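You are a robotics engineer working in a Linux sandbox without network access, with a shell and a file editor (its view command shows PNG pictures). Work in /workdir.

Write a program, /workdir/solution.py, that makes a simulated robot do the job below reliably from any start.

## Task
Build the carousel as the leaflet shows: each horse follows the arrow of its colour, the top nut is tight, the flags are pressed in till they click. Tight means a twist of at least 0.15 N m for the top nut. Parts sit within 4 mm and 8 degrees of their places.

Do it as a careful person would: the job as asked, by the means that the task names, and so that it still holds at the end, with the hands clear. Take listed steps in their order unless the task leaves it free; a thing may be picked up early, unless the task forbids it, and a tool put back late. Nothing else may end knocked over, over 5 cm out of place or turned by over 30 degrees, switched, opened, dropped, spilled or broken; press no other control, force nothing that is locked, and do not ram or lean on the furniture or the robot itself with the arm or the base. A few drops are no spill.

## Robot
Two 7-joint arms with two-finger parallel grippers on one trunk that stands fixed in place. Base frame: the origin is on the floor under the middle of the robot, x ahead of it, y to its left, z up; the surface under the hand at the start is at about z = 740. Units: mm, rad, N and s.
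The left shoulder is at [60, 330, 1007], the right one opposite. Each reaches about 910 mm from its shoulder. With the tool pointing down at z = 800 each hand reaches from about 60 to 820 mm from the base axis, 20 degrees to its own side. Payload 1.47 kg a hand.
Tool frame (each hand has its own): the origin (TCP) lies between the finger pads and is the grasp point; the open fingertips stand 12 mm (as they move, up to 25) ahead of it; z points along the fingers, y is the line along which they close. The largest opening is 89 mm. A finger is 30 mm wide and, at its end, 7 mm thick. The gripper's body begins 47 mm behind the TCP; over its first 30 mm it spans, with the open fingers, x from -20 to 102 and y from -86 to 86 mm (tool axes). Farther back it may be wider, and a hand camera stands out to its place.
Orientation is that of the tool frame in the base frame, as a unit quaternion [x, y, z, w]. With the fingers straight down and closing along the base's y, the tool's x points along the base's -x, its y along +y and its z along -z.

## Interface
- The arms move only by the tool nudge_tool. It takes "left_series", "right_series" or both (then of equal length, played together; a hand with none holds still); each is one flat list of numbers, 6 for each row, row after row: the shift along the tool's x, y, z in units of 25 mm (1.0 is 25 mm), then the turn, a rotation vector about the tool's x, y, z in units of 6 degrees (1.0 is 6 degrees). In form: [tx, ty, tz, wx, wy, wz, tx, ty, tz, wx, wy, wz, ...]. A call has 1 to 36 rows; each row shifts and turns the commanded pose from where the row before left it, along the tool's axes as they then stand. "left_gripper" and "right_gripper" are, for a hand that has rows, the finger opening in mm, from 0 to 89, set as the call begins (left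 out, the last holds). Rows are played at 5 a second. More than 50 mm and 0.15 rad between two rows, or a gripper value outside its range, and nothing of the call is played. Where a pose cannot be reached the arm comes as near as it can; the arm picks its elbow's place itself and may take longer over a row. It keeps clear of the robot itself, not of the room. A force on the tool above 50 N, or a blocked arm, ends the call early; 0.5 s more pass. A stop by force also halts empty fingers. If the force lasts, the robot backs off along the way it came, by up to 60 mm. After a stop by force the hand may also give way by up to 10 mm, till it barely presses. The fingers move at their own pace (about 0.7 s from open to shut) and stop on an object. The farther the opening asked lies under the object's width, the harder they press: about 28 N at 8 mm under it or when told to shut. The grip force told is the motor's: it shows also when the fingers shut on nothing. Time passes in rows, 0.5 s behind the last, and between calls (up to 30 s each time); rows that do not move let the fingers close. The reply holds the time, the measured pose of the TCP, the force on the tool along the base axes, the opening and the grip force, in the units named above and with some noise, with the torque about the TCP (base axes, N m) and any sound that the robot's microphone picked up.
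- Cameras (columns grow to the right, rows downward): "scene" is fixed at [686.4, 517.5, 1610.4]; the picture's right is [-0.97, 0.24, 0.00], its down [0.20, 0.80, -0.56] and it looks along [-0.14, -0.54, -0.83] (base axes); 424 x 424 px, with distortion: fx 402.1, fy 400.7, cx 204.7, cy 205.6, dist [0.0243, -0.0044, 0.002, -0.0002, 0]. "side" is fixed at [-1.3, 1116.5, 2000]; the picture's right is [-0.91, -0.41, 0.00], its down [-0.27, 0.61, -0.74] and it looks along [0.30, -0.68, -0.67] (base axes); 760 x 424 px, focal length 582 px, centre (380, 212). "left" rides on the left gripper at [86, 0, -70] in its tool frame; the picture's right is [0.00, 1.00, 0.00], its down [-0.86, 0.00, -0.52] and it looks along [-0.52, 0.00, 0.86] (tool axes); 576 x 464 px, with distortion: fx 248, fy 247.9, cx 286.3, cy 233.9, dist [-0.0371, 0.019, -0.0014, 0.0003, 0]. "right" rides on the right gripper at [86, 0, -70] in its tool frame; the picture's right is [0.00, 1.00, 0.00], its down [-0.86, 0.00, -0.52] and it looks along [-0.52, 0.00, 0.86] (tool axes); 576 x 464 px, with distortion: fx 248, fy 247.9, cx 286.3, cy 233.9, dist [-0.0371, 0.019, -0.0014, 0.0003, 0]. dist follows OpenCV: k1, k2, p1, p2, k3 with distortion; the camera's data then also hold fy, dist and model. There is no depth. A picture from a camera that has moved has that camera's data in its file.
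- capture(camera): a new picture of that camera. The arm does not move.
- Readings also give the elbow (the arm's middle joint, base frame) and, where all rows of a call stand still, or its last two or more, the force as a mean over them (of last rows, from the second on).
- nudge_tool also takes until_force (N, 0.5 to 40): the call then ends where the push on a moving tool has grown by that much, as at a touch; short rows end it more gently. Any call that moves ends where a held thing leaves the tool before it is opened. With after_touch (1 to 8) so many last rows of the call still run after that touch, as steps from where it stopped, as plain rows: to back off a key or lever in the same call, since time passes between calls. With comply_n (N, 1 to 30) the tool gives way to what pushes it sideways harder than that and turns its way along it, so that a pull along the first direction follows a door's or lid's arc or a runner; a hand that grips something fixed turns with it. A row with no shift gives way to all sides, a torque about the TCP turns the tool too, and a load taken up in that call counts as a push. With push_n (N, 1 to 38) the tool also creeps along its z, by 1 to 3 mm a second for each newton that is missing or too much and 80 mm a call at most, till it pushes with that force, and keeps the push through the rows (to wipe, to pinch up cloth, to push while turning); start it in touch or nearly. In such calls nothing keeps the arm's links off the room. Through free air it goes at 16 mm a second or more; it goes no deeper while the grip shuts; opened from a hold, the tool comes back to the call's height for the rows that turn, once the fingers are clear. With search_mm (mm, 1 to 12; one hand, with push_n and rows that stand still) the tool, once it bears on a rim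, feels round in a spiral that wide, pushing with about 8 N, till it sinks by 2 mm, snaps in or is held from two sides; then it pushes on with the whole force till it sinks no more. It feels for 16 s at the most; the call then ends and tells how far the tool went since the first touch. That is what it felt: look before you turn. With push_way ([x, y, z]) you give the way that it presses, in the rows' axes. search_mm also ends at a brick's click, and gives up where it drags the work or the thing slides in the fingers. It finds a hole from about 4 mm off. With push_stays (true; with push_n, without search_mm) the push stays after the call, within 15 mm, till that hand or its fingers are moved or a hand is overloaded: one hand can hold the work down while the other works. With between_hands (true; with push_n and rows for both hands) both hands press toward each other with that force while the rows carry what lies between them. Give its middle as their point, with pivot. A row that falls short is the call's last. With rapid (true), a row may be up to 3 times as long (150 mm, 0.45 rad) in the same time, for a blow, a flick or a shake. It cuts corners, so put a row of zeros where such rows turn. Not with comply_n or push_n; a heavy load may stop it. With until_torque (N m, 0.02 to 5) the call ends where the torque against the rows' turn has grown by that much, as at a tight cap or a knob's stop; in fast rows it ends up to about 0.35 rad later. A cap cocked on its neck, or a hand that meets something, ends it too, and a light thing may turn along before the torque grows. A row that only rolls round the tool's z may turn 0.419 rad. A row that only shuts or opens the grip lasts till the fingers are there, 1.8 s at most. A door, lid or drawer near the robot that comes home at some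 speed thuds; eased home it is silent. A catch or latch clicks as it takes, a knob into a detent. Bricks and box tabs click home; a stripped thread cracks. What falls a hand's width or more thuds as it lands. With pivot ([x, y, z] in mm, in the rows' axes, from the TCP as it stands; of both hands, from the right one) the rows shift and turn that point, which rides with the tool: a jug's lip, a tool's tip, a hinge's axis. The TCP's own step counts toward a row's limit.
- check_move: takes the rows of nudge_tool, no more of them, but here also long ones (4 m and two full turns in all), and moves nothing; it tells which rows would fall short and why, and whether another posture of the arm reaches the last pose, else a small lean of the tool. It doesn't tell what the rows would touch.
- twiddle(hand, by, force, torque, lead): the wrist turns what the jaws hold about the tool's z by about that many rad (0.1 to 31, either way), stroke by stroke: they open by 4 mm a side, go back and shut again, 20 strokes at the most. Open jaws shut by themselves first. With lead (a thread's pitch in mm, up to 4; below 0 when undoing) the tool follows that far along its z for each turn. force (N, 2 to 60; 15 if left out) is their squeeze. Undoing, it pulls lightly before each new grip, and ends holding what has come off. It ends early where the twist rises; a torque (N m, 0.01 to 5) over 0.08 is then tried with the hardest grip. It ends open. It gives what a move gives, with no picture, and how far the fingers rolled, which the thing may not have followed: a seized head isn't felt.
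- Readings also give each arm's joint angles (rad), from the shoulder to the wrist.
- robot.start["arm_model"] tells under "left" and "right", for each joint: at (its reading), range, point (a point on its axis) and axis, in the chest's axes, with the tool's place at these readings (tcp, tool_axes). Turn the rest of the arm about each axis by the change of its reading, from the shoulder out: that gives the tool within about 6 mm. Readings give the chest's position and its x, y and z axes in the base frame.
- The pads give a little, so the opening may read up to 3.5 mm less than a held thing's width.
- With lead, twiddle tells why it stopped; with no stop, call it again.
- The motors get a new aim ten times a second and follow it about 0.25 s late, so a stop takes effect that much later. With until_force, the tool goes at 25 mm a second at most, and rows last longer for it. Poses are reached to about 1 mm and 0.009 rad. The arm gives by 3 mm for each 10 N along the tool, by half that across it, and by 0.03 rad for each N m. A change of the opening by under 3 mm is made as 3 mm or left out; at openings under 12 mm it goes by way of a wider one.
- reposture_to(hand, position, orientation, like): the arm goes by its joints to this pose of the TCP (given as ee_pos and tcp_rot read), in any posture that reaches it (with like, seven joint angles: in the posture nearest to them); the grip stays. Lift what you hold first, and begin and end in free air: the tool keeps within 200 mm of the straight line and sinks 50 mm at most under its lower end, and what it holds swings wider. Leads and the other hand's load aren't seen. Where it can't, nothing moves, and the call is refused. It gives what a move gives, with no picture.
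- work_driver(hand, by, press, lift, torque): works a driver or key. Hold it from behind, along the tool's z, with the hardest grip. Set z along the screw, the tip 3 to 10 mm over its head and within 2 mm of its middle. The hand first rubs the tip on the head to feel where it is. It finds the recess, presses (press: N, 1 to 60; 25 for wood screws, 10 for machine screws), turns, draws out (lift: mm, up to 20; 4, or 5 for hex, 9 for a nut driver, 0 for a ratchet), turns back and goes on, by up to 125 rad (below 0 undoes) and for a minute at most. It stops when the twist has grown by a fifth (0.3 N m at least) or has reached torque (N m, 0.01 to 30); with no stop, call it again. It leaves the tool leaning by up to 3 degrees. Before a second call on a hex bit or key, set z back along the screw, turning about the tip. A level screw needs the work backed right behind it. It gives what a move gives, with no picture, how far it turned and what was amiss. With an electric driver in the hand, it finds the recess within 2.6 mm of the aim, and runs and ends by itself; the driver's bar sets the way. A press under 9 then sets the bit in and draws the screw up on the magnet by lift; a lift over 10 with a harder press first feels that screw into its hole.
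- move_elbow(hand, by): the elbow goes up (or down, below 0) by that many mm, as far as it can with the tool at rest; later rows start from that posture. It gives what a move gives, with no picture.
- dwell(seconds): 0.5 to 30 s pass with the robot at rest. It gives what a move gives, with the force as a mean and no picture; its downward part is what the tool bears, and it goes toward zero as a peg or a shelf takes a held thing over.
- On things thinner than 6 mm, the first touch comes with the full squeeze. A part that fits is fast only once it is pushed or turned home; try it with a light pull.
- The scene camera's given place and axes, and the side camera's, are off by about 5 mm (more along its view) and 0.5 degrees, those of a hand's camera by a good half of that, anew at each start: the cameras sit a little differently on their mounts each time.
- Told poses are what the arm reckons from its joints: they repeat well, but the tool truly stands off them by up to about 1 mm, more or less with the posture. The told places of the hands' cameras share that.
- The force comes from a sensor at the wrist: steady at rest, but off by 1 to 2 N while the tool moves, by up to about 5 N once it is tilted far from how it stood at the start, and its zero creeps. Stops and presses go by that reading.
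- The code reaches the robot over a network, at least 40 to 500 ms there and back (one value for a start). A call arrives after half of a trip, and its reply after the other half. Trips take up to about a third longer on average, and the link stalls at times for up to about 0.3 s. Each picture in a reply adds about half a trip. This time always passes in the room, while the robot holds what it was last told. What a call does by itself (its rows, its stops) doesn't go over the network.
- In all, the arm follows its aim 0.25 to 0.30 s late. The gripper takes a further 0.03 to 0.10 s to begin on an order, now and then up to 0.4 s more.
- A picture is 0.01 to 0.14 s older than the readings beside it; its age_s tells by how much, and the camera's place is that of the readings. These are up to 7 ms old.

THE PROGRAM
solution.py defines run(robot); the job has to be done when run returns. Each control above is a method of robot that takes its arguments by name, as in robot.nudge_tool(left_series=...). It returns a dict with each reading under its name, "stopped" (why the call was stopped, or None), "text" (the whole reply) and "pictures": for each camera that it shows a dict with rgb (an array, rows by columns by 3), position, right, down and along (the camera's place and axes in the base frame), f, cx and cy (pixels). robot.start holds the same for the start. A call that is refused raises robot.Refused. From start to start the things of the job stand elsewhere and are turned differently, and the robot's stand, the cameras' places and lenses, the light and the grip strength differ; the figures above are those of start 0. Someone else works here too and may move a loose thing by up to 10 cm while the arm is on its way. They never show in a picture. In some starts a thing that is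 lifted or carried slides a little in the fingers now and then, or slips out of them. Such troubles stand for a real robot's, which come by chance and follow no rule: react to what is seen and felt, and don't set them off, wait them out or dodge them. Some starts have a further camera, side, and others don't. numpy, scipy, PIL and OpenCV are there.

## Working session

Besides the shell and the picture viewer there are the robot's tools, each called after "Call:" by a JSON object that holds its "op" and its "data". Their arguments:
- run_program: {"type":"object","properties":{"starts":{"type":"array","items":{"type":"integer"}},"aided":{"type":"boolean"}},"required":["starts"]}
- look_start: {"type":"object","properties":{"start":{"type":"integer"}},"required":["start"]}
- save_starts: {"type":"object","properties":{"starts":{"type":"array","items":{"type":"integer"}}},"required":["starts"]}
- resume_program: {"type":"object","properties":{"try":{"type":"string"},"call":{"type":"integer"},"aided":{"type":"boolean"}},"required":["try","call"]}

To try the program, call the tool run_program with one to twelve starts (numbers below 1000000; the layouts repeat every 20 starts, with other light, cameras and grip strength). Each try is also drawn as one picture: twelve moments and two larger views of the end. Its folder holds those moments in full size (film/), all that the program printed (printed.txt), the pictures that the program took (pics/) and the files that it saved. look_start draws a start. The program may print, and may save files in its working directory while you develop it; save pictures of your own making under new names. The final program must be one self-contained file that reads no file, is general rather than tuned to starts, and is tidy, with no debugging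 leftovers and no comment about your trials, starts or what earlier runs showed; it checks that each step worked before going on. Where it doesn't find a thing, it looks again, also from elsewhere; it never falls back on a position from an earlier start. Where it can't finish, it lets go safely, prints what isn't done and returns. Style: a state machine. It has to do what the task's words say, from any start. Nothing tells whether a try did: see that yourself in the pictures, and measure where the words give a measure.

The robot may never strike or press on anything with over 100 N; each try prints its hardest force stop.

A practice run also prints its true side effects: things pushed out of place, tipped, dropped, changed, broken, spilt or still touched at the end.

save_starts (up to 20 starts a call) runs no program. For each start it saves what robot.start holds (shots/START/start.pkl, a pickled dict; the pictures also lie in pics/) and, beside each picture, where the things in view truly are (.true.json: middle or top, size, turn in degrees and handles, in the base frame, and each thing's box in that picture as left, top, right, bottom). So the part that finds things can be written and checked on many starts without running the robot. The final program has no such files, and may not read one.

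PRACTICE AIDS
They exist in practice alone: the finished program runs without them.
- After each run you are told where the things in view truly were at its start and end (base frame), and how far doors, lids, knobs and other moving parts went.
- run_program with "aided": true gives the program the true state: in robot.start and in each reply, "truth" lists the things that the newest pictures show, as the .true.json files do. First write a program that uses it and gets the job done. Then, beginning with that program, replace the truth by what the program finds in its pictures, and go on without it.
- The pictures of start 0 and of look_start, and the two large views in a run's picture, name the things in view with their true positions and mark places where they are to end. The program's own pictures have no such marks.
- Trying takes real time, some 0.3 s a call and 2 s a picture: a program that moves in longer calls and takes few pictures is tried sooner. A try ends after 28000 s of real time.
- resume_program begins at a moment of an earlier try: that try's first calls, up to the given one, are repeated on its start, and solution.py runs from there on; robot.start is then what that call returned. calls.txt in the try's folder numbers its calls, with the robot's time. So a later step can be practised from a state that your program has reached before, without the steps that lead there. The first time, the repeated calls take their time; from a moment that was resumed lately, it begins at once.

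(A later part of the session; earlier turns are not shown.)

```bash
cd /workdir && cat src/c_job.py
```

```text
# ---------------------------------------------------------------- the job

State = Enum("State", "CALIBRATE NEXT SURVEY APPROACH GRASP CARRY AIM INSERT TIGHTEN RELEASE CHECK FINISH")

TIGHT = 0.23
PITCH = 1.25


class Step:
    """A part and its seat on the base.

    mouth is the height at which it first meets its mate, gap the height over that from which it is
    aimed, and facing the camera's bearing against the part's x (None if any will do)."""

    def __init__(self, part, seat, mouth=BASE.ROD, gap=12.0, facing=None):
        self.part, self.seat, self.mouth, self.gap, self.facing = part, seat, mouth, gap, facing
        self.on_rod = facing is None
        self.picks = self.pushes = self.surveys = 0


def leaflet(arrows):
    """The steps in the leaflet's order, for these arrows by their angle on the base."""
    ring = (240, 300, 0, 60, 120, 180)
    steps = [Step(COLUMN, frame())]
    for angle in ring:
        colour, way = arrows[angle]
        seat = frame(polar(BASE.RING, angle, -BASE.SOCKET), angle + 90 * way)
        steps.append(Step(HORSES[colour], seat, mouth=0.0, gap=33.0, facing=-90 * way))
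    canopy = COLUMN.height + DISC.THICK
    steps += [Step(DISC, frame(COLUMN.height * UP)), Step(ROOF, frame(canopy * UP)),
              Step(NUT, frame((canopy + ROOF.height) * UP))]
    for angle in ring:
        seat = frame(polar(DISC.RING, angle, canopy - FLAG.PEG), -90)
        steps.append(Step(FLAG, seat, mouth=canopy, gap=14.0, facing=0 if angle > 180 else 180))
    return steps


def spots(centre, reach, z, pitch):
    """Level grid points about a centre, listed block by block."""
    points = grid(reach, int(2 * reach / pitch) + 1) + np.r_[centre[:2], z]
    return points[np.argsort(points[:, :2] // 36 @ [100, 1], kind="stable")]


def sightings(view, part, z, pitch=3.0):
    """Where a view shows a part standing at that height, best first."""
    ahead = view.eye + view.camera[:3, 2] * [120, 120, 0]
    points = spots(ahead, 260, z, pitch)
    points = points[view.faces(points + 0.5 * part.height * UP)]
    return search(view, part, points, part.least) if len(points) else []


class Job:
    def __init__(self, robot):
        self.link = Link(robot)
        self.arms = [Arm(self.link, side) for side in ("right", "left")]
        self.base, self.marker = None, (BASE, frame())
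        self.steps, self.loose = None, {}
        self.found = self.grip = None

    def run(self, state=State.CALIBRATE):
        try:
            while state is not State.FINISH:
                state = getattr(self, state.name.lower())()
        except (Trouble, self.link.robot.Refused) as trouble:
            print("Stopped:", trouble)
            self.let_go()
        for arm in self.arms:
            arm.park()
        undone = ["the whole carousel"] if self.steps is None else [step.part.name for step in self.steps]
        print("Not done: " + ", ".join(undone) if undone else "The carousel is built.")

    # ------------------------------------------------------------ what the states share

    @property
    def step(self):
        return self.steps[0]

    @property
    def board(self):
        return self.base[2, 3] - BASE.HEIGHT

    @property
    def held(self):
        return self.arm.pose @ self.grip

    def use(self, arm):
        for other in self.arms:
            if other is not arm:
                other.park()
        self.arm = arm

    def lookouts(self, attempt):
        """Poses from which the arm in use sees its half of the table; others at each attempt."""
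        facing = (180, 240, 120, 0)[attempt % 4]
        for ahead, aside in ((520, 240), (650, 170)):
            middle = np.array([ahead, aside * self.arm.outward, 960])
            yield upright(middle + polar(25, facing), facing)

    def seat(self):
        """Where the part in hand belongs, in the nearest of the turns that are all the same."""
        seat = self.base @ self.step.seat
        off = yaw_of(self.held) - yaw_of(seat)
        period = self.step.part.period
        return seat @ frame(yaw=off - wrap(off, period) if period else off)

    def tool_for(self, height):
        """The tool's pose that holds the part over its seat, its end at that height over the platform."""
        return shifted(self.seat(), (height - self.step.seat[2, 3]) * UP) @ np.linalg.inv(self.grip)

    def holding(self):
        return self.arm.reading("opening") > max(2.0, self.step.part.width - 4.0)

    def locate(self, view):
        """Measures the carousel's pose anew. Tells whether the view allowed it."""
        part, seat = self.marker
        expected = self.base @ seat
        doubt = (3, 3, 0, 0, 0, 2)
        pose, agreeing = fit(view, part.outline, expected, doubt)
        if agreeing < 70:
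            guesses = [climb([view], part, expected, 12, 15)]
            guesses += search(view, part, spots(expected[:3, 3], 130, expected[2, 3], 5), part.least)[:1]
            for _, guess in guesses:
                other, count = fit(view, part.outline, guess, doubt)
                if count > agreeing + 10:
                    pose, agreeing = other, count
        if agreeing < 25:
            return False
        turn = wrap(yaw_of(pose) - yaw_of(expected), part.period)
        self.base = frame(pose[:3, 3], yaw_of(expected) + turn) @ np.linalg.inv(seat)
        return True

    def measure_grip(self, view):
        """Measures how the part lies in the fingers. Tells whether the view allowed it."""
        part, tool = self.step.part, self.arm.pose
        pinch = apply(tool, (0, 0, FINGERS - 8))
        doubt = (1.5, 1.5, 0.3, 0.7, 0.7, 0.5) if part.slender else (1.5, 1.5, 0.7, 0.7, 0.7, 3 * bool(part.period))
        pose, agreeing = fit(view, part.outline, self.held, doubt, pivot=pinch)
        if agreeing >= 12:
            self.grip = np.linalg.inv(tool) @ pose
        return agreeing >= 12

    def sight(self, view, near):
        """The pose of the step's part at or about a place, or None."""
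        part = self.step.part
        value, pose = climb([view], part, near, 10, 180)
        if value < part.least:
            others = search(view, part, spots(near[:3, 3], 120, near[2, 3], 3), part.least)
            others = [other for _, other in others if apart(other, self.base) > BASE.RADIUS]
            if not others:
                return None
            pose = others[0]
        doubt = (1, 1, 0, 0, 0, 5 * (part is not FLAG)) if part.slender else (2, 2, 1, 0, 0, 5 * bool(part.period))
        return fit(view, part.outline, pose, doubt)[0]

    def tool_at(self, pose):
        """The tool's pose for taking the step's part where it stands."""
        if self.step.on_rod:
            facing = -90 * self.arm.outward
            if self.step.part is COLUMN:
                facing += wrap(yaw_of(pose) + 7.5 - facing, 15)
        else:
            facing = yaw_of(pose) + self.step.facing
        return upright(pose[:3, 3] + self.step.part.hold * UP, facing)

    def detour(self, start, end):
        """Points that lead round the carousel's rod instead of over it."""
        axis = self.base[:3, 3]
        radius, begin = max(apart(end, axis), BASE.RING), bearing(start - axis)
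        turn = wrap(bearing(end - axis) - begin)
        free = np.degrees(np.arccos(min(1, radius / apart(start, axis))))
        return [np.r_[(axis + polar(radius, begin + np.sign(turn) * angle))[:2], end[2]]
                for angle in np.arange(free, abs(turn), 25)]

    def let_go(self):
        for arm in self.arms:
            if arm.reading("grip_force") > 5:
                arm.grip(min(89, arm.reading("opening") + 12))
                arm.move(arm.aim @ frame((0, 0, -50)))

    # ------------------------------------------------------------ the states

    def calibrate(self):
        """Each camera circles the base, to find its own seat, the base and the arrows."""
        for arm in self.arms:
            self.use(arm)
            rough = self.find_base() if self.base is None else self.base
            views, poses = [], []
            for quarter, tilt in enumerate((15, -10, 0, -10)):
                facing = 180 + 90 * quarter * arm.outward
                place = np.r_[rough[:2, 3], 975] + polar(20 + 2 * tilt, facing) + polar(25, facing - 90) - (8, 0, 0)
                arm.travel(upright(place, facing) @ turned((0, -tilt, 0)))
                view = arm.look()
                value, pose = climb([view], BASE, rough, 15, 15)
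                if value < BASE.least:
                    self.base = None
                    return State.CALIBRATE
                if not views:
                    arm.cast = view.cast_at(apply(pose, arc(66, 0, 0, 175, 10)))
                views.append(view)
                poses.append(fit(view, BASE.outline, pose, (5, 5, 5, 0, 0, 3))[0])
            arm.mount, pose, error = calibrate(views, poses)
            if error > 0.4:
                raise Trouble("the views of the base do not agree")
            if self.base is None:
                self.base = pose
            else:
                arm.offset = (pose - self.base)[:3, 3]
                arm.aim = shifted(arm.aim, -arm.offset)
        pink = [angle for angle in range(0, 360, 60) if BASE.arrow(views, pose, angle)[0] == "pink"]
        front = min(pink, key=lambda angle: abs(wrap(yaw_of(pose) + angle)), default=0)
        self.base = self.base @ frame(yaw=front)
        self.steps = leaflet({angle: BASE.arrow(views, pose, angle + front) for angle in range(0, 360, 60)})
        return State.NEXT

    def find_base(self):
        for attempt in range(3):
            middle = upright((540, 60 * self.arm.outward, 985), 180)
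            for pose in ([] if attempt else [middle]) + list(self.lookouts(attempt)):
                self.arm.travel(pose)
                seen = sightings(self.arm.look(), BASE, TABLE + 28, 6)
                if seen:
                    return seen[0][1]
        raise Trouble("the base is not to be seen")

    def next(self):
        if not self.steps:
            return State.FINISH
        return State.APPROACH if self.loose.get(self.step.part) else State.SURVEY

    def survey(self):
        """Looks the table over for the parts that are still to be fitted."""
        if self.step.surveys >= 4:
            raise Trouble(f"no {self.step.part.name} is to be found")
        views = []
        for arm in sorted(self.arms, key=lambda arm: arm is not self.arm):
            self.use(arm)
            for pose in self.lookouts(self.step.surveys):
                arm.travel(pose)
                views.append(arm.look())
        self.step.surveys += 1
        wanted = [step.part for step in self.steps]
        taken, self.loose = [(BASE.RADIUS, self.base)], {}
        for part in (DISC, ROOF, COLUMN, HORSES["pink"], HORSES["teal"], NUT, HORSES["white"], FLAG):
            if part not in wanted:
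                continue
            rated = []
            for view in views:
                for _, pose in sightings(view, part, self.board + part.rest):
                    if all(apart(pose, other) > 12 for _, other in rated):
                        middle = pose[:3, 3] + 0.5 * part.height * UP
                        seeing = [view] + [other for other in views if other is not view and other.faces(middle)
                                           and apart(other.eye, pose) < 260]
                        pose = climb(seeing, part, pose, 3, 180)[1]
                        rated.append((np.mean([score(other, part, pose) for other in seeing]), pose))
            self.loose[part] = []
            for value, pose in sorted(rated, key=lambda item: -item[0]):
                free = all(apart(pose, other) > radius + 0.5 * part.radius for radius, other in taken)
                if free and value > 0.8 * part.least and len(self.loose[part]) < wanted.count(part):
                    self.loose[part].append(pose)
                    taken.append((part.radius, pose))
        return State.NEXT

    def approach(self):
        """Goes over the nearest of the step's parts and sights it from close by."""
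        part = self.step.part
        self.loose[part].sort(key=lambda pose: apart(pose, self.base))
        pose = self.loose[part].pop(0)
        self.use(min(self.arms, key=lambda arm: apart(pose, arm.pivots[0])))
        clear = (part.height + FINGERS - part.hold + 18) * UP
        for _ in range(5):
            hover = shifted(self.tool_at(pose), clear)
            if apart(hover, self.arm.aim) > 30 or abs(wrap(yaw_of(hover) - yaw_of(self.arm.aim))) > 30:
                self.arm.travel(hover, opening=part.width + 14)
            else:
                self.arm.sweep(hover)
            pose = self.sight(self.arm.look(), pose)
            if pose is None:
                break
            tool = self.tool_at(pose)
            if apart(tool, hover) < 4 and abs(wrap(yaw_of(tool) - yaw_of(hover))) < 6:
                self.found = pose
                return State.GRASP
        return State.NEXT

    def grasp(self):
        part, arm = self.step.part, self.arm
        self.step.picks += 1
        if self.step.picks > 5:
            raise Trouble(f"the {part.name} cannot be taken")
        hover, tool = arm.aim, self.tool_at(self.found)
        arm.sweep(shifted(tool, (hover - tool)[2, 3] * UP), opening=part.width + 14)
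        pose = None if arm.move(tool, pace=5, until_force=6) else self.sight(arm.look(), self.found)
        if pose is not None and apart(pose, self.found) < 4:
            if apart(pose, arm.pose) > 0.8:
                arm.move(shifted(tool, (pose - self.found)[:3, 3]))
            if abs(arm.grip(0) - part.width) < 3.5 and self.holding():
                self.grip = np.linalg.inv(arm.pose) @ pose
                self.grip[1, 3] = 0
                if not self.step.on_rod:
                    self.grip[:3, :3] = upright((0, 0, 0), self.step.facing)[:3, :3].T
                arm.lift(32, pace=8)
                return State.CARRY
            arm.grip(part.width + 14)
        arm.move(shifted(arm.aim, (hover - arm.aim)[2, 3] * UP))
        self.loose[part].append(self.found)
        return State.APPROACH

    def carry(self):
        step, arm = self.step, self.arm
        tallest = HORSES["pink"].height - BASE.HEIGHT + 17 if step.part is not FLAG else step.seat[2, 3] + FLAG.height + 10
        high = self.tool_for(max(tallest, step.mouth + step.gap))
        if step.on_rod:
            high = high @ frame((-35, 0, 0))
        arm.lift((high - arm.aim)[2, 3])
        way = [] if step.on_rod else self.detour(arm.aim[:3, 3], high[:3, 3])
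        if self.holding() and arm.sweep(high, by=way) and self.holding():
            raise Trouble(f"the {step.part.name} cannot be brought to its place")
        if self.holding() and not step.on_rod:
            arm.move(self.tool_for(step.mouth + step.gap), pace=25, opening=0)
        if not self.holding():
            raise Trouble(f"the {step.part.name} slipped out")
        return State.AIM

    def aim(self):
        """Sights the part against its seat, till a new look changes nothing."""
        step, arm = self.step, self.arm
        for _ in range(4):
            view = arm.look()
            self.locate(view)
            self.measure_grip(view)
            target = self.tool_for(step.mouth + step.gap)
            if apart(target, arm.pose) < 1.5:
                break
            arm.move(target, pace=20)
        return State.INSERT

    def insert(self):
        step, arm = self.step, self.arm
        step.pushes += 1
        if step.pushes > 8:
            raise Trouble(f"the {step.part.name} does not go in")
        end = step.seat[2, 3]
        if step.part is NUT:
            end = step.mouth - 5
        elif step.on_rod:
            end = max(end, BASE.ROD + 4 - PALM - step.part.hold + 2)
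        above = self.tool_for(step.mouth + 3)
        if step.on_rod and step.pushes > 1:
            above = shifted(above, polar(0.9, 137 * step.pushes))
        arm.settle(above, self.grip[:3, 3])
        beyond = 0 if step.part is COLUMN else 3
        arm.move(shifted(arm.aim, (end - beyond - step.mouth - 3) * UP), pace=5 if step.on_rod else 3, until_force=3.5)
        short = (self.held - self.base)[2, 3] - end
        if not step.on_rod and (short > 2 or step.part is FLAG):
            arm.move(*[arm.aim] * 5, push_n=26 if step.part is FLAG else 10, search_mm=3)
            arm.aim = arm.pose
            short = (self.held - self.base)[2, 3] - end
        if short < 2:
            return State.TIGHTEN if step.part is NUT else State.RELEASE
        arm.lift(step.mouth + step.gap - end - short, pace=10)
        return State.AIM

    def pin(self, arm):
        """Presses the platform's edge to the mat with the other hand's shut fingers. Gives the way back."""
        angle = yaw_of(self.base) + 60 * round((120 * arm.outward - yaw_of(self.base)) / 60)
        sideways = upright((0, 0, 0), angle + 180) @ turned((0, 72, 0))

        def corner_at(radius, height):
            return shifted(sideways, self.base[:3, 3] + polar(radius, angle, height) - apply(sideways, (-15, 0, FINGERS)))

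        way = [corner_at(190, 130), corner_at(110, 10), corner_at(70.5, 10)]
        arm.grip(6)
        if not arm.jump(way[0]) or arm.move(way[1], pace=25) or arm.move(way[2], pace=5, until_force=4):
            raise Trouble("the other hand does not get to the base")
        arm.move(corner_at(70.5, -8), pace=2, until_force=3)
        arm.move(*[arm.aim] * 10, push_n=15, push_way=(-UP @ sideways[:3, :3]).tolist(), push_stays=True)
        return way[::-1]

    def tighten(self):
        """Runs the nut down in long strokes, then turns it in small steps till it is tight."""
        arm = self.arm
        helper = next(other for other in self.arms if other is not arm)
        way_back = self.pin(helper)
        twist, centre = 0.0, arm.pose[:3, 3]
        arm.aim = arm.pose
        for _ in range(12):
            while arm.roll_room(1) > 6 and twist < TIGHT:
                turn = min(arm.roll_room(1), 20 if twist > 0.05 else 85)
                arm.screw(turn, PITCH, spin=5 if twist > 0.05 else 22)
                twist = arm.reading("moment")[2]
                centre[2] -= PITCH * turn / 360
            arm.grip(NUT.width + 14)
            if twist >= TIGHT:
                break
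            arm.screw(-arm.roll_room(-1))
            arm.move(upright(centre, yaw_of(arm.aim)))
            arm.grip(0)
        helper.aim = helper.pose
        helper.move(*way_back, pace=20)
        helper.jump(upright((400, 300 * helper.outward, CRUISE), 90 * helper.outward))
        if twist < TIGHT:
            raise Trouble("the top nut does not get tight")
        return State.RELEASE

    def release(self):
        part, arm = self.step.part, self.arm
        self.found = self.seat()
        arm.grip(part.width + 11)
        arm.lift(part.height + FINGERS - part.hold + 25 + (60 if part is COLUMN else 0), pace=15)
        self.grip = None
        return State.CHECK

    def check(self):
        """Looks whether the part sits where it belongs."""
        step, view = self.step, self.arm.look()
        self.locate(view)
        seat = self.base @ step.seat
        value, pose = climb([view], step.part, seat, 6, 12)
        if value < 0.8 * step.part.least or apart(pose, seat) > 4.5:
            raise Trouble(f"the {step.part.name} does not sit in its place")
        if step.part is DISC:
            pose, _ = fit(view, DISC.outline, pose, (1, 1, 1, 0, 0, 3))
            self.marker = DISC, np.linalg.inv(self.base) @ pose
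        self.steps.pop(0)
        return State.NEXT


def run(robot):
    Job(robot).run()
```

```bash
cd /workdir && ls dev runs && cat dev/mk.py dev/tail.py dev/lg.py dev/sl.py dev/vt.py dev/d3.py
```

```text
dev:
cal1.py
cal12.pkl
cal_r0.npy
col1.py
crop.py
d1.py
d2.py
d3.py
e1.py
e10.py
e11.py
e2.py
e3.py
e4.py
e5.py
e6.py
e7.py
e8.py
e9.py
geo.py
ik_t.py
lg.py
lib0.py
lib1.py
m1.py
m2.py
m3.py
mk.py
ov.py
rect.py
sl.py
st12.py
t1.py
t2.py
t3.py
t4.py
t5.py
t6.py
t7.py
t8.py
tail.py
tile.py
vt.py
x1.py
x2.py

runs:
002_start0
003_start0
004_start0
005_start12
006_start12
007_start12
008_start12
009_start12
010_start12
011_start12
012_start12
013_start0
013_start1
014_start0
014_start1
015_start0
015_start1
015_start2
015_start3
015_start4
015_start5
016_start3
017_start3
"""mk.py [final] | [run call] [--stop EXPR] [--extra file]"""
import sys,glob,pickle,base64
a=sys.argv[1:]; s=''.join(open(f).read() for f in sorted(glob.glob('/workdir/src/*.py')))
if a[:1]!=['final']:
    s+=open('/workdir/dev/tail.py').read()
    if a and not a[0].startswith('--'):
        r=a[0].split('_'); d=glob.glob(f'/workdir/runs/{int(r[0]):03d}_start{r[1] if r[1:] else "*"}')[0]; st=pickle.load(open(d+'/states.pkl','rb')); n=int(a[1])
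        s+=f'RESUME = ({n}, "{base64.b64encode(st[max(k for k in st if k<=n)]).decode()}")\n'; print(d)
    if '--stop' in a: s+=f'STOP = lambda name, job: {a[a.index("--stop")+1]}\n'
    if '--extra' in a: s+=open(a[a.index('--extra')+1]).read()
open('/workdir/solution.py','w').write(s); compile(s,'s','exec'); print(len(s.split('\n')),'lines')


# ======== DEV TAIL
import pickle, io, base64, time, traceback
np.set_printoptions(precision=2, suppress=True, linewidth=220)
_LOG = open("log.txt", "w"); _N = [0]; _FITS = []
def log(*a): print(*a, file=_LOG, flush=True)
def P(p): return f"{p[:3,3]} y{yaw_of(p):.1f} l{np.degrees(p[:2,2])}"
_PARTS = {p.name: p for p in (BASE, COLUMN, DISC, ROOF, NUT, FLAG, *HORSES.values())}
_call = Link.call
def _logged(self, control, **k):
    try:
        r = _call(self, control, **k)
    except Exception as e:
        log("REFUSED", control, e); raise
    _N[0] += 1
    h = k.get("hand") or k.get("camera") or ("left" if "left_series" in k else "right")
    if control == "capture":
        log(f"#{_N[0]} PIC {h}")
        if "truth" in r and JOB[0].steps:
            j = JOB[0]; at = j.arm.pose[:3, 3]
            for t in r["truth"]:
                c = t.get("centre") or t.get("top")
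                if apart(c, at) < 45 or t.get("tilt", 0) > 3: log("      T", t["name"], c, t.get("yaw"), t.get("tilt"))
    else:
        R = Rotation.from_quat(r[h + "_tcp_rot"]).as_matrix()
        o = {a: b for a, b in k.items() if not a.endswith("series") and a not in ("hand", "position", "orientation", "like", "push_way")}
        x = [e for e in r["text"].split("\n") if "joints allow" not in e and not e.startswith(("left_", "right_", "chest", "time_s", "stops so", "stopped in", "truth"))]
        log(f"#{_N[0]} {r['time_s']} {control[:4]} {h[0]} n{len(k.get(h + '_series', [])) // 6}", o or "", r[h + "_ee_pos"], f"b{bearing(R[:, 0]):.1f}", np.degrees(-R[:2, 2]).round(1), "F", r[h + "_contact_force"], "Mz", r[h + "_moment"][2], "op", r[h + "_opening"],
            "q7", r[h + "_joint angles"][6], ("STOP " + r["stopped"][r["stopped"].find("):") + 3:][:60]) if r["stopped"] else "", x or "")
    return r
Link.call = _logged
_fit, _climb = fit, climb
def fit(view, outline, pose, doubt, prior=None, pivot=None):
    p, k = _fit(view, outline, pose, doubt, prior, pivot)
    name = outline.__self__.name
    log("   fit", name, k, P(p), "d", (p - pose)[:3, 3]); _FITS.append((_N[0], name, p, view.camera, k))
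    return p, k
def climb(views, part, pose, reach, swing):
    v, p = _climb(views, part, pose, reach, swing)
    if traceback.extract_stack(limit=2)[0].name not in ("search", "survey"):
        log("   climb", part.name, round(v, 2), P(p), "d", (p - pose)[:3, 3]); _FITS.append((_N[0], part.name, p, views[0].camera, -v))
    return v, p
class _Pk(pickle.Pickler):
    def persistent_id(s, o):
        if isinstance(o, Part): return "P" + o.name
        if isinstance(o, Link): return "L"
        if isinstance(o, Arm): return "A" + o.side
        if o is Step: return "S"
JOB = [None]; _STATES = {}
def _dump(job, name):
    f = io.BytesIO(); _Pk(f).dump((name, {k: v for k, v in job.__dict__.items() if k != "steps"}, [s.__dict__ for s in job.steps or []], [a.__dict__ for a in job.arms]))
    _STATES[_N[0]] = f.getvalue(); pickle.dump(_STATES, open("states.pkl", "wb")); pickle.dump(_FITS, open("fits.pkl", "wb"))
def _wrap(name):
    f = getattr(Job, name.lower())
    def g(self):
        _dump(self, name); log(f"== {name} after #{_N[0]}", self.step.part.name if self.steps else "", len(self.steps or []))
        if STOP and self.steps is not None and STOP(name, self): raise SystemExit
        r = f(self)
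        if name == "SURVEY":
            for p, l in self.loose.items(): log("   ", p.name, [(round(q[0, 3]), round(q[1, 3]), round(yaw_of(q))) for q in l])
        if name == "CALIBRATE" and self.base is not None:
            log("   ", P(self.base))
            for a in self.arms: log("    cast", a.side, a.cast, "mount", a.mount, "offset", a.offset)
        return r
    setattr(Job, name.lower(), g)
for _s in State:
    if hasattr(Job, _s.name.lower()): _wrap(_s.name)
RESUME = STOP = None
def run(robot):
    t = time.time()
    try:
        if RESUME is None:
            JOB[0] = job = Job(robot); job.run()
        else:
            _N[0] = RESUME[0]; link = Link(robot); arms = {s: Arm.__new__(Arm) for s in ("right", "left")}
            class U(pickle.Unpickler):
                def persistent_load(s, i): return _PARTS[i[1:]] if i[0] == "P" else link if i == "L" else arms[i[1:]]
            name, d, steps, ad = U(io.BytesIO(base64.b64decode(RESUME[1]))).load()
            JOB[0] = job = Job.__new__(Job); job.__dict__.update(d); job.steps = []
            for s in steps:
                job.steps.append(Step(s["part"], s["seat"])); job.steps[-1].__dict__.update(s)
            for a in ad: arms[a["side"]].__dict__.update(a)
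            PATCH(job)
            job.run(State[name])
    except SystemExit:
        print("dev stop")
    finally:
        pickle.dump(_FITS, open("fits.pkl", "wb")); print("calls", _N[0], "real", round(time.time() - t), "sim", JOB[0].link.readings["time_s"])
def PATCH(job): pass
"""lg.py RUN_START from to : compact log between two call numbers"""
import sys,re,glob
r=sys.argv[1].split('_'); d=glob.glob(f'/workdir/runs/{int(r[0]):03d}_start{r[1] if r[1:] else "*"}')[0]
a,b=int(sys.argv[2]),int(sys.argv[3]); n=0
for l in open(d+'/log.txt'):
    m=re.match(r'#(\d+)',l)
    if m: n=int(m.group(1))
    if a<=n<=b:
        l=l.rstrip().replace(' q7',' q').replace("'","").replace('_gripper','').replace('nudg ','').replace(', ',',')
        l=re.sub(r' +',' ',l); l=re.sub(r'STOP the force on the tool changed by as much as was asked; the c','TOUCH',l); l=re.sub(r' l\[ ?-?0\. +-?0\. ?\]','',l)
        l=re.sub(r' q -?[\d.]+','',l) if '-q' not in sys.argv else l
        print(l[:int(sys.argv[4]) if len(sys.argv)>4 and sys.argv[4].isdigit() else 260])
"""part centre against TCP (raw readings), at the grasp picture and at each AIM picture"""
import sys,re,glob,numpy as np
np.set_printoptions(precision=1,suppress=True)
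for d in sorted(glob.glob(f'/workdir/runs/{int(sys.argv[1]):03d}_*')):
    print(d[-10:], [l.strip()[-30:] for l in open(d+'/log.txt') if 'cast left' in l])
    L=open(d+'/log.txt').read().split('\n'); pos={}; out=''; first=False
    for i,l in enumerate(L):
        m=re.match(r'== (\w+) after #\d+ (.*) (\d+)$',l)
        if m:
            st,name=m.group(1),m.group(2); first=st in('GRASP',) or (st=='AIM' and prev=='CARRY'); prev=st
        m=re.match(r'#(\d+) [\d.]+ \w+ (\w) n\d+ (\{.*?\})? ?\[(.*?)\] b(\S+)',l)
        if m: pos[m.group(2)]=(np.array(m.group(4).split(','),float),float(m.group(5)))
        m=re.match(r'#(\d+) PIC (\w)',l)
        if m and first:
            first=False; p,b=pos[m.group(2)]; c=[]
            for k in L[i+1:i+14]:
                t=re.match(r' +T (.*) \[(.*)\] (\S+) (\S+)',k)
                if t and name.split()[-1] in t.group(1): c.append((np.array(t.group(2).split(','),float)-p,float(t.group(3))-b,t.group(4)))
                if k.startswith('#'): break
            if not c: continue
            v,yw,tl=min(c,key=lambda x:np.linalg.norm(x[0])); a=np.radians(b)
            s=f'{v[0]*np.cos(a)+v[1]*np.sin(a):.1f},{-v[0]*np.sin(a)+v[1]*np.cos(a):.1f},{v[2]:.1f} y{(yw+180)%360-180:.0f} t{tl}'
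            if st=='GRASP': g=s
            else: print(f'   #{m.group(1)} {name:12s} {g:30s} -> {s}')
import sys,json,time,glob,re,os
exec(open('/workdir/src/a_vision.py').read())
np.set_printoptions(precision=2,suppress=True,linewidth=200)
def load(f):
    d=json.load(open(f.replace('.png','.json'))); d['rgb']=cv2.imread(f)[...,::-1].copy(); return d
def V(f,mount=np.zeros(6),cast=None):
    p=load(f); return View(p,np.array(mount),np.zeros(2) if cast is None else cast)
def show(v,items,scale=4,box=None,pad=20):
    allp=np.concatenate([v.project(apply(pose,c)) for o,pose in items for _,c in o(apply(np.linalg.inv(pose),v.eye))])
    x0,y0=np.maximum(allp.min(0)-pad,0).astype(int); x1,y1=np.minimum(allp.max(0)+pad,[576,464]).astype(int)
    if box: 
        scale=box/max(x1-x0,y1-y0)
    im=cv2.resize(np.clip(v.rgb[y0:y1,x0:x1]*1.2,0,255).astype(np.uint8),None,fx=scale,fy=scale,interpolation=cv2.INTER_CUBIC)
    T=lambda p:tuple(np.round(((p-[x0,y0]+.5)*scale-.5)*8).astype(int))
    for o,pose in items:
        for _,c in o(apply(np.linalg.inv(pose),v.eye)):
            for p in v.project(apply(pose,c)): cv2.circle(im,T(p),8,(0,0,255),-1,cv2.LINE_AA,3)
        for p in matches(v,o,pose,1.5)[1]: cv2.circle(im,T(p),6,(0,255,0),-1,cv2.LINE_AA,3)
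    return im[::-1,::-1,::-1].copy()
def sheet(ims,cols,out='/workdir/v/a.png'):
    H=max(i.shape[0] for i in ims);W=max(i.shape[1] for i in ims)
    ims=[cv2.copyMakeBorder(i,0,H-i.shape[0],0,W-i.shape[1],0) for i in ims]
    while len(ims)%cols: ims.append(ims[0]*0)
    cv2.imwrite(out,np.vstack([np.hstack(ims[r:r+cols]) for r in range(0,len(ims),cols)]))
def classes(v):
    C=dict(teal=(0,200,200),mat=(0,90,0),white=(255,255,255),pink=(255,120,200),red=(255,0,0),wood=(110,80,50),gold=(200,140,0),yellow=(55,115,0),dark=(0,0,140))
    return np.clip(sum(v.maps[k][...,None]*np.array(c) for k,c in C.items()),0,255).astype(np.uint8)[::-1,::-1,::-1].copy()
def P(p): return f'{p[:3,3]} yaw {yaw_of(p):.1f} lean {np.degrees(p[:2,2])}'
CAM=np.eye(4); CAM[:3,:3]=np.array([[0,1,0],[-0.8564,0,-0.5163],[-0.5163,0,0.8564]]).T; CAM[:3,3]=[86,0,-70]
def tool(v): return v.told@np.linalg.inv(CAM)
def rundir(s):
    r=str(s).split('_'); return glob.glob(f'/workdir/runs/{int(r[0]):03d}_start{r[1] if r[1:] else "*"}')[0]
def picfile(d,n):
    caps=[int(l.split()[0][1:]) for l in open(d+'/log.txt') if ' PIC ' in l]
    fs=sorted((f for f in glob.glob(d+'/pics/*.png') if not os.path.basename(f).startswith('000')),key=lambda f:int(os.path.basename(f).split('_')[0]))
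    return fs[len(fs)-len(caps)+caps.index(n)]
def runview(s,n):
    import pickle
    d=rundir(s); f=picfile(d,n); side='left' if 'left' in f else 'right'
    txt=open(d+'/log.txt').read(); m=re.search('cast '+side+r' \[(.*?)\]',txt)
    v=V(f,cast=np.array(m.group(1).split(),float) if m else None); last={}
    for k,name,p,cam,sc in pickle.load(open(d+'/fits.pkl','rb')):
        if k==n: last[name]=p; v.camera=cam; v.eye=cam[:3,3]
    return v,last
PARTS={p.name:p for p in (BASE,COLUMN,DISC,ROOF,NUT,FLAG,*HORSES.values())}
exec(open('/workdir/dev/vt.py').read())
import pickle
FINGERS=24.7
def measure(view,part,tool,grip):
    pinch=tool@frame((0,0,FINGERS-12)); fits=[]
    for slide in range(0,24,4):
        for swing in ((0,-2.5,2.5,-5,5) if part.slender else (0,)):
            guess=pinch@turned((0,swing,0))@frame((0,0,slide))@np.linalg.inv(pinch)@tool@grip
            doubt=(1,1,2 if slide else 0.3,0.8,0.8,0.5 if part.slender else 3*bool(part.period))
            pose,count=fit(view,part.outline,guess,doubt,pivot=pinch[:3,3]); fits.append((count,slide,swing,pose))
    return fits
for s in sys.argv[2:]:
    d=rundir(s); F=pickle.load(open(d+'/fits.pkl','rb')); txt=open(d+'/log.txt').read()
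    for cn,name in re.findall(r'== CARRY after #(\d+) (.*) \d+',txt):
        cn=int(cn)
        if not re.search(sys.argv[1],name): continue
        a=[(k,p,cam) for k,nm,p,cam,n in F if nm==name and k<cn][-1]
        nxt=min([int(x) for x in re.findall(r'== RELEASE after #(\d+)',txt) if int(x)>cn]+[9999])
        ks=sorted({k for k,nm,*_ in F if nm==name and cn<k<nxt})[:int(os.environ.get('N',1))]
        for k in ks:
            v,_=runview(s,k); T0=a[2]@np.linalg.inv(CAM); T=v.camera@np.linalg.inv(CAM); g=np.linalg.inv(T0)@a[1]
            b=[(p,cam) for kk,nm,p,cam,n in F if nm==name and kk==ks[0]][-1]; gb=np.linalg.inv(b[1]@np.linalg.inv(CAM))@b[0]; g[1,3]=gb[1,3]
            if PARTS[name].slender: g[:3,:3]=g[:3,:3]@frame(yaw=wrap(yaw_of(g),90))[:3,:3]
            t=time.time(); fits=measure(v,PARTS[name],T,g); t=time.time()-t
            o=sorted(fits,key=lambda f:-f[0]); out=f'{s} #{k} {name[:10]:10s} first {fits[0][0]:3d} |'; shown=[]
            for c,sl,sw,p in o:
                q=np.linalg.inv(T)@p; dd=(q-g)[:3,3]
                if all(np.linalg.norm(dd-e)>2 for e in shown) and len(shown)<3:
                    shown.append(dd); out+=f' {c} x{dd[0]:.1f} z{dd[2]:.1f} t{np.degrees(q[0,2]-g[0,2]):.1f} |'
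            print(out,f'{t:.1f}s')
```

View /workdir/start0/pics/000_scene.png

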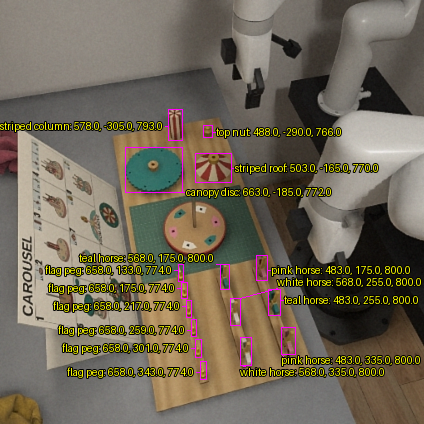

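```bash
cd /workdir && grep -n "== " runs/015_start3/log.txt | awk '{printf "%s %s %s %s| ", $2,$4,$5,$6} END {print ""}' | cut -c1-3500; python3 dev/lg.py 15_3 24 66 200
```

```text
CALIBRATE #0 0 | NEXT #20 column 16| SURVEY #20 column 16| NEXT #29 column 16| APPROACH #29 column 16| GRASP #32 column 16| CARRY #37 column 16| AIM #39 column 16| INSERT #42 column 16| RELEASE #45 column 16| CHECK #47 column 16| NEXT #48 white horse| APPROACH #48 white horse| GRASP #52 white horse| CARRY #57 white horse| AIM #60 white horse| INSERT #63 white horse| RELEASE #65 white horse| CHECK #67 white horse| NEXT #68 teal horse| APPROACH #68 teal horse| GRASP #72 teal horse| CARRY #77 teal horse| AIM #80 teal horse| INSERT #81 teal horse| RELEASE #84 teal horse| CHECK #86 teal horse| NEXT #87 pink horse| APPROACH #87 pink horse| GRASP #91 pink horse| CARRY #96 pink horse| AIM #99 pink horse| INSERT #100 pink horse| RELEASE #104 pink horse| CHECK #106 pink horse| NEXT #107 white horse| APPROACH #107 white horse| GRASP #111 white horse| CARRY #116 white horse| AIM #119 white horse| INSERT #120 white horse| RELEASE #123 white horse| CHECK #125 white horse| NEXT #126 teal horse| APPROACH #126 teal horse| GRASP #130 teal horse| CARRY #136 teal horse| AIM #140 teal horse| INSERT #141 teal horse| RELEASE #144 teal horse| CHECK #146 teal horse| NEXT #147 pink horse| APPROACH #147 pink horse| GRASP #151 pink horse| CARRY #156 pink horse| AIM #160 pink horse| INSERT #163 pink horse| RELEASE #167 pink horse| CHECK #169 pink horse| NEXT #170 canopy disc| APPROACH #170 canopy disc| GRASP #175 canopy disc| CARRY #180 canopy disc| AIM #182 canopy disc| INSERT #185 canopy disc| AIM #188 canopy disc| INSERT #189 canopy disc| RELEASE #193 canopy disc| CHECK #195 canopy disc| NEXT #196 roof 8| APPROACH #196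 roof 8| GRASP #200 roof 8| CARRY #205 roof 8| AIM #207 roof 8| INSERT #210 roof 8| RELEASE #214 roof 8| CHECK #216 roof 8| NEXT #217 top nut| APPROACH #217 top nut| GRASP #221 top nut| CARRY #226 top nut| AIM #228 top nut| INSERT #231 top nut| TIGHTEN #234 top nut| RELEASE #316 top nut| CHECK #318 top nut| NEXT #319 flag 6| APPROACH #319 flag 6| GRASP #323 flag 6| CARRY #329 flag 6| AIM #332 flag 6| INSERT #333 flag 6| RELEASE #336 flag 6| CHECK #338 flag 6| NEXT #339 flag 5| APPROACH #339 flag 5| NEXT #359 flag 5| APPROACH #359 flag 5| NEXT #379 flag 5| APPROACH #379 flag 5| NEXT #399 flag 5| APPROACH #399 flag 5| GRASP #419 flag 5| CARRY #425 flag 5| AIM #428 flag 5| INSERT #429 flag 5| RELEASE #432 flag 5| CHECK #434 flag 5| NEXT #435 flag 4| APPROACH #435 flag 4| GRASP #449 flag 4| CARRY #454 flag 4| AIM #457 flag 4| INSERT #458 flag 4| RELEASE #461 flag 4| CHECK #463 flag 4| NEXT #464 flag 3| SURVEY #464 flag 3| NEXT #474 flag 3| APPROACH #474 flag 3| GRASP #478 flag 3| CARRY #483 flag 3| AIM #486 flag 3| INSERT #487 flag 3| RELEASE #492 flag 3| CHECK #494 flag 3| NEXT #495 flag 2| APPROACH #495 flag 2| NEXT #513 flag 2| APPROACH #513 flag 2| NEXT #525 flag 2| SURVEY #525 flag 2| NEXT #535 flag 2| APPROACH #535 flag 2| GRASP #539 flag 2| CARRY #544 flag 2| AIM #547 flag 2| INSERT #548 flag 2| RELEASE #551 flag 2| CHECK #553 flag 2| NEXT #554 flag 1| APPROACH #554 flag 1| GRASP #558 flag 1| CARRY #563 flag 1| AIM #566 flag 1| INSERT #567 flag 1| RELEASE #571 flag 1| CHECK #573 flag 1| NEXT #574 0 | 
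#24 PIC left
 T flag peg [658.0,175.0,774.0] -90.0 0
#25 52.1 repo l n0 [400.8,302.7,1000.6] b90.0 [-0.1 0.1] F [0.1,-0.3,0.3] Mz 0.01 op 88.8
#26 58.3 repo r n0 [494.7,-239.9,959.7] b-179.8 [0.1 0. ] F [-0.2,-0.5,0.2] Mz 0.01 op 88.8
#27 PIC right
#28 60.5 repo r n0 [625.2,-169.7,960.2] b-179.8 [-0.1 0.2] F [-0.1,-0.2,0.1] Mz 0.0 op 88.8
#29 PIC right
 T canopy disc [663.0,-185.0,772.0] -90.0 0
 canopy disc [(661,-184,1)]
 roof [(503,-165,0)]
 column [(578,-304,0)]
 pink horse [(482,176,-90),(482,335,-90)]
 teal horse [(567,176,-93),(481,256,-95)]
 top nut [(489,-290,0)]
 white horse [(568,335,-90),(568,256,-90)]
 flag [(657,308,-92),(657,350,-92),(657,225,-93),(656,266,-87),(655,183,-82),(655,141,-80)]
== NEXT after #29 column 16
== APPROACH after #29 column 16
#30 85.9 repo r n0 [578.0,-304.6,1000.1] b82.5 [-0.2 0. ] F [-0.2,-0.1,0.1] Mz 0.01 op 88.8
#31 87.3 r n4 {right: 48.0} [578.3,-303.9,880.0] b82.5 [-0.2 0. ] F [-0.2,-0.2,0.2] Mz 0.01 op 48.4
#32 PIC right
 T striped column [578.0,-305.0,793.0] -90.0 0
 climb column 0.9 [ 576.95 -304.06 748.97] y0.0 d [-0.83 0. 0. ]
 fit column 100 [ 577.24 -304.56 747.55] y1.0 d [ 0.29 -0.5 -1.42]
== GRASP after #32 column 16
#33 88.8 r n1 {right: 48.0} [576.8,-304.2,879.7] b83.5 [-0.2 0. ] F [-0.5,-0.1,0.3] Mz 0.0 op 48.4
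#34 90.8 r n7 {until_force: 6} [577.4,-304.2,847.2] b83.5 [-0.2 0. ] F [-0.4,-0.5,0.0] Mz 0.0 op 48.4
#35 PIC right
 T striped column [578.0,-305.0,793.0] -90.0 0
 climb column 0.93 [ 576.94 -305.24 747.55] y0.2 d [-0.3 -0.68 0. ]
 fit column 98 [ 577.43 -304.9 746.45] y1.1 d [ 0.49 0.33 -1.1 ]
#36 92.4 r n2 {right: 0.0} [577.4,-304.2,847.6] b83.5 [-0.2 0. ] F [-0.3,-0.2,0.2] Mz 0.0 op 33.6
#37 93.8 r n4 [576.6,-304.3,879.5] b83.5 [-0.2 0. ] F [-0.3,-0.3,-0.2] Mz 0.0 op 33.6
== CARRY after #37 column 16
#38 95.3 r n4 [576.8,-304.6,1031.2] b83.5 [-0.2 0. ] F [-0.2,-0.2,-0.8] Mz 0.0 op 33.6
#39 98.1 r n10 [593.2,-13.9,1031.6] b82.9 [-0.2 0. ] F [-0.1,-0.5,0.4] Mz -0.01 op 33.6
== AIM after #39 column 16
#40 PIC right
 T striped column [593.0,-14.0,977.0] -90.0 0
 fit base 244 [597.3 20.9 767.97] y0.2 d [-0.17 0.1 -0. ]
 fit column 99 [592.75 -13.84 931.73] y0.1 l[-0.65 -0.11] d [-0.65 0.79 1.28]
#41 99.6 r n2 [598.6,20.3,1030.4] b82.9 [0.7 0.1] F [-0.1,-0.5,0.1] Mz 0.0 op 33.6
#42 PIC right
 T striped column [598.0,20.0,976.0] -90.0 0
 fit base 227 [597.54 20.82 767.97] y0.2 d [ 0.25 -0.08 0. ]
 fit column 105 [597.16 20.05 930.74] y0.1 l[ 0.13 -0.11] d [ 0.44 -0.12 0.19]
== INSERT after #42 column 16
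#43 101.2 r n1 [598.6,21.3,1022.6] b82.9 [0.6 0. ] F [-0.1,-0.2,0.1] Mz 0.0 op 33.6
#44 102.0 r n1 [599.2,20.8,1021.5] b82.9 [0.6 0. ] F [0.1,-0.3,0.4] Mz 0.0 op 33.6
#45 108.4 r n29 {until_force: 3.5} [597.6,20.4,875.2] b82.9 [0.7 0.1] F [0.1,-0.1,0.2] Mz 0.01 op 33.6
== RELEASE after #45 column 16
#46 109.7 r n2 {right: 45.0} [597.8,20.5,876.3] b82.9 [0.7 0.1] F [0.1,-0.1,0.1] Mz 0.01 op 44.8
#47 111.7 r n7 [597.7,20.3,973.2] b83.0 [0.7 0.1] F [-0.2,-0.2,-0.1] Mz 0.0 op 44.8
== CHECK after #47 column 16
#48 PIC right
 T striped column [597.0,20.0,812.0] -88.0 0
 fit base 223 [597.49 20.84 767.97] y0.2 d [-0.06 0.02 0. ]
 climb column 0.76 [596.2 20.66 767.97] y1.7 d [-1.28 -0.18 0. ]
== NEXT after #48 white horse 15
== APPROACH after #48 white horse 15
#49 115.8 repo r n0 [399.7,-300.0,1000.1] b-90.1 [-0.2 0. ] F [-0.4,-0.3,0.7] Mz 0.0 op 44.8
#50 122.0 repo l n0 [568.2,258.1,1000.9] b-179.9 [ 0.1 -0.1] F [-0.2,-0.2,0.2] Mz 0.01 op 88.8
#51 123.4 l n3 {left: 20.0} [568.0,258.0,894.0] b180.0 [ 0.3 -0. ] F [-0.2,-0.2,0.0] Mz 0.0 op 19.6
#52 PIC left
 T white horse [568.0,255.0,800.0] -90.0 0
 climb white horse 0.74 [566.23 255.93 748.97] y-92.7 d [-1.5 0.24 0. ]
 fit white horse 23 [566.55 255.74 748.97] y-90.1 d [ 0.32 -0.19 0. ]
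== GRASP after #52 white horse 15
#53 124.8 l n1 {left: 20.0} [567.1,258.2,894.7] b-179.9 [0.2 0. ] F [-0.1,-0.3,0.2] Mz 0.0 op 19.6
#54 127.1 l n8 {until_force: 6} [566.9,257.8,856.9] b-179.9 [0.2 0. ] F [-0.3,-0.3,0.7] Mz 0.01 op 19.6
#55 PIC left
 T white horse [568.0,255.0,800.0] -90.0 0
 climb white horse 0.68 [565.72 255.13 748.97] y-84.7 d [-0.83 -0.61 0. ]
 fit white horse 23 [565.79 255.44 748.97] y-89.6 d [0.07 0.31 0. ]
#56 128.8 l n2 {left: 0.0} [567.1,257.5,857.1] b180.0 [0.2 0.1] F [-0.1,-0.7,0.4] Mz 0.02 op 6.0
#57 130.2 l n4 [567.2,258.2,888.8] b180.0 [ 0.2 -0. ] F [-0.1,-0.4,0.1] Mz 0.01 op 6.0
== CARRY after #57 white horse 15
#58 131.5 l n3 [566.6,258.2,976.3] b180.0 [ 0.2 -0. ] F [-0.3,-0.2,0.2] Mz 0.0 op 6.0
#59 134.5 l n10 [571.5,-22.2,975.7] b-119.7 [0.1 0.1] F [-0.2,0.0,-0.2] Mz 0.01 op 6.0
#60 135.8 l n3 {left: 0.0} [572.1,-22.0,909.5] b-119.8 [0.1 0.1] F [-0.2,-0.3,0.5] Mz 0.0 op 6.0
== AIM after #60 white horse 15
#61 PIC left
 T white horse [572.0,-22.0,852.0] -30.0 0
 fit base 198 [597.6 20.78 767.97] y-0.0 d [ 0.11 -0.06 -0. ]
 fit white horse 41 [571.38 -21.19 801.34] y-29.8 l[-0.57 -1.01] d [ 0.15 3.74 -0.02]
#62 137.0 l n1 [573.0,-24.4,909.6] b-120.2 [0.6 1.1] F [-0.1,-0.3,0.2] Mz 0.01 op 6.0
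#63 PIC left
 T white horse [572.0,-25.0,852.0] -30.0 1
 fit base 196 [597.63 20.66 767.97] y-0.1 d [ 0.03 -0.11 0. ]
 fit white horse 42 [571.41 -25.65 801.37] y-30.1 l[-0.5 0.16] d [-0.04 -0.09 -0.04]
== INSERT after #63 white horse 15
#64 138.4 l n2 [573.2,-23.8,879.6] b-120.3 [0.9 1.2] F [-0.1,-0.4,0.3] Mz 0.0 op 6.0
#65 140.7 l n7 {until_force: 3.5} [573.3,-24.2,861.4] b-120.3 [0.9 1.2] F [0.1,-0.2,0.7] Mz 0.01 op 6.0 TOUCH
== RELEASE after #65 white horse 15
#66 141.9 l n2 {left: 17.0} [573.3,-24.3,861.4] b-120.3 [0.9 1.2] F [-0.1,-0.2,0.4] Mz 0.01 op 16.8
```

```bash
cd /workdir && python3 dev/sl.py 15 | cut -c1-110 | head -70
```

```text
015_start0 [' 0.15] offset [0.08 1.12 1.54]']
   #40 column       -0.1,-0.4,-54.6 y-174 t0       -> -0.3,0.2,-55.0 y-174 t0
   #63 white horse  -0.8,1.7,-57.0 y89 t0          -> -1.6,0.2,-69.0 y90 t0
   #137 teal horse   -0.5,1.0,-56.9 y90 t0          -> -1.5,-0.2,-57.1 y90 t0
   #158 pink horse   -1.3,1.8,-56.8 y90 t0          -> -1.7,0.7,-57.2 y90 t0
   #178 white horse  -1.2,1.1,-57.0 y90 t0          -> -1.4,0.3,-57.6 y90 t0
   #209 teal horse   -0.3,1.8,-57.6 y90 t0          -> -1.1,0.2,-57.8 y90 t0
   #232 pink horse   -1.1,0.7,-57.8 y92 t0          -> -1.3,-0.4,-63.2 y90 t0
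015_start1 ['11] offset [-0.4   0.34  1.66]']
   #40 column       -0.0,-0.5,-53.9 y-174 t0       -> 0.1,0.6,-55.1 y-174 t0
   #61 white horse  -0.3,1.4,-57.4 y90 t0          -> -2.0,-0.3,-58.9 y90 t0
   #79 teal horse   -0.6,1.4,-57.2 y90 t0          -> -1.1,0.4,-58.0 y90 t0
   #98 pink horse   -1.7,1.7,-56.9 y91 t0          -> -1.1,0.8,-57.4 y90 t0
   #119 white horse  -0.7,1.5,-57.2 y90 t0          -> 0.0,0.6,-57.9 y90 t0
   #140 teal horse   -1.2,1.2,-57.1 y90 t0          -> -0.6,-0.4,-57.0 y90 t0
   #163 pink horse   -1.2,1.9,-57.4 y89 t0          -> -1.6,-1.2,-58.1 y90 t0
   #183 canopy disc  0.0,-0.8,-22.1 y-180 t0        -> -0.1,0.9,-22.1 y180 t0
   #202 roof         -0.5,-0.5,-32.5 y180 t0        -> -1.0,-0.3,-32.0 y180 t0
   #221 top nut      -1.1,-0.7,-11.4 y-0 t0         -> -0.6,-0.4,-12.5 y-0 t1
   #326 flag         -8.0,1.8,-25.6 y164 t0         -> -9.6,0.3,-24.6 y177 t0
015_start2 ['-0.5 ] offset [0.66 1.78 2.22]']
   #40 column       -0.1,-0.3,-55.3 y-174 t0       -> 0.7,-0.3,-55.7 y-174 t0
   #60 white horse  0.1,1.5,-57.7 y90 t0           -> 0.2,-0.3,-58.3 y90 t0
   #78 teal horse   -0.5,1.2,-57.7 y89 t0          -> -1.3,-0.0,-58.0 y90 t0
   #97 pink horse   -0.3,1.1,-58.1 y90 t0          -> -1.8,0.5,-58.9 y90 t0
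   #117 white horse  -0.9,1.5,-58.3 y89 t0          -> -0.7,0.8,-58.3 y90 t0
   #140 teal horse   -1.4,2.0,-58.1 y89 t0          -> -1.0,0.8,-58.3 y90 t0
   #165 pink horse   -1.3,1.5,-58.1 y90 t0          -> -0.7,0.1,-58.1 y90 t0
   #187 canopy disc  -0.0,-0.4,-21.6 y180 t0        -> 0.3,0.0,-22.3 y-180 t0
   #207 roof         0.1,-0.9,-31.0 y180 t0         -> -0.3,-0.4,-30.8 y180 t0
   #228 top nut      -2.0,-1.3,-11.1 y-0 t0         -> -1.0,0.0,-11.9 y-0 t0
   #343 flag         8.3,-1.5,-25.8 y-8 t0          -> 8.1,-0.9,-25.9 y-4 t0
   #366 flag         -10.8,0.1,-26.2 y176 t0        -> -10.4,1.0,-27.7 y175 t0
015_start3 [' 0.07] offset [0.49 2.48 0.78]']
   #40 column       -0.7,-0.7,-54.2 y-174 t0       -> -0.1,0.2,-54.6 y-173 t0
   #61 white horse  -1.1,2.8,-56.9 y90 t0          -> 0.0,-0.1,-57.5 y90 t0
   #81 teal horse   -0.9,3.5,-56.8 y90 t0          -> -0.4,-1.4,-57.7 y90 t0
   #100 pink horse   -1.8,2.7,-56.4 y90 t0          -> -2.3,-1.2,-57.6 y90 t0
   #120 white horse  -1.3,2.9,-56.5 y91 t0          -> -2.4,-0.5,-57.3 y90 t0
   #141 teal horse   -0.9,3.0,-57.1 y90 t0          -> -3.1,0.6,-57.2 y90 t0
   #161 pink horse   -1.8,3.7,-56.8 y89 t0          -> -1.1,0.1,-57.6 y90 t0
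   #183 canopy disc  -0.7,-0.7,-23.2 y-180 t0       -> -0.2,-0.0,-22.8 y-180 t0
   #208 roof         -0.6,-1.1,-32.1 y180 t0        -> -0.6,-0.1,-31.9 y-180 t0
   #229 top nut      -1.4,-0.9,-11.5 y-0 t0         -> -1.3,-0.5,-12.0 y-0 t0
   #333 flag         10.3,-1.7,-24.9 y-10 t0        -> 9.3,-1.2,-24.9 y-4 t0
   #429 flag         9.7,2.8,-24.4 y14 t0           -> 8.3,-0.0,-23.6 y4 t0
   #458 flag         -10.4,-0.2,-25.0 y177 t0       -> -11.4,0.6,-25.0 y177 t0
   #487 flag         -10.3,-0.9,-24.8 y-177 t0      -> -10.9,-0.5,-24.0 y-176 t0
   #548 flag         -11.3,-1.6,-25.0 y-177 t0      -> -10.5,-0.0,-24.8 y-178 t0
   #567 flag         -11.2,-0.4,-24.7 y175 t0       -> -10.8,1.1,-25.4 y175 t0
015_start4 ['11] offset [ 0.23  1.53 -0.59]']
   #40 column       0.3,-0.4,-55.8 y-174 t0        -> 0.5,-0.5,-56.8 y-174 t0
   #62 white horse  -2.0,1.9,-56.0 y90 t0          -> -2.2,-1.0,-57.0 y90 t0
   #83 teal horse   -1.3,1.5,-56.1 y90 t0          -> -2.7,-1.1,-56.3 y90 t0
   #103 pink horse   -1.9,1.6,-56.0 y90 t0          -> -4.0,-0.1,-56.2 y90 t0
015_start5 ['18] offset [ 0.53 -0.83 -0.09]']
   #40 column       -0.6,0.3,-53.7 y-174 t0        -> 0.0,0.6,-54.6 y-174 t1
   #62 white horse  0.1,0.0,-56.5 y90 t0           -> -0.9,-0.2,-55.8 y90 t0
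   #82 teal horse   -0.2,-0.5,-56.3 y90 t0         -> -0.7,1.0,-56.4 y90 t0
   #104 pink horse   0.3,-0.3,-55.6 y91 t0          -> 2.0,1.5,-56.9 y90 t0
   #127 white horse  1.3,-1.6,-56.2 y91 t0          -> 1.9,-0.2,-55.8 y90 t0
   #150 teal horse   0.2,-0.8,-56.3 y90 t0          -> 0.8,-0.9,-56.3 y90 t0
   #172 pink horse   1.0,-1.2,-56.3 y90 t0          -> -0.3,-0.6,-55.5 y90 t0
   #192 canopy disc  -1.2,0.1,-23.1 y-180 t0        -> -0.1,-0.1,-23.5 y-180 t0
   #213 roof         -0.8,-0.2,-32.5 y-180 t0       -> -0.7,-0.6,-33.0 y-180 t0
   #242 top nut      -1.5,0.6,-11.8 y-0 t0          -> -0.9,0.1,-11.5 y-0 t0
   #337 flag         -7.4,-0.2,-23.9 y-171 t0       -> -9.6,0.1,-23.2 y-176 t1
   #360 flag         5.6,-1.1,-24.0 y1 t0           -> 4.7,1.8,-23.1 y4 t0
   #395 flag         5.5,-1.0,-23.6 y3 t0           -> 7.6,-0.1,-23.7 y4 t0
   #424 flag         5.7,-1.4,-23.8 y-0 t0          -> 6.9,-0.2,-23.5 y-0 t0
```

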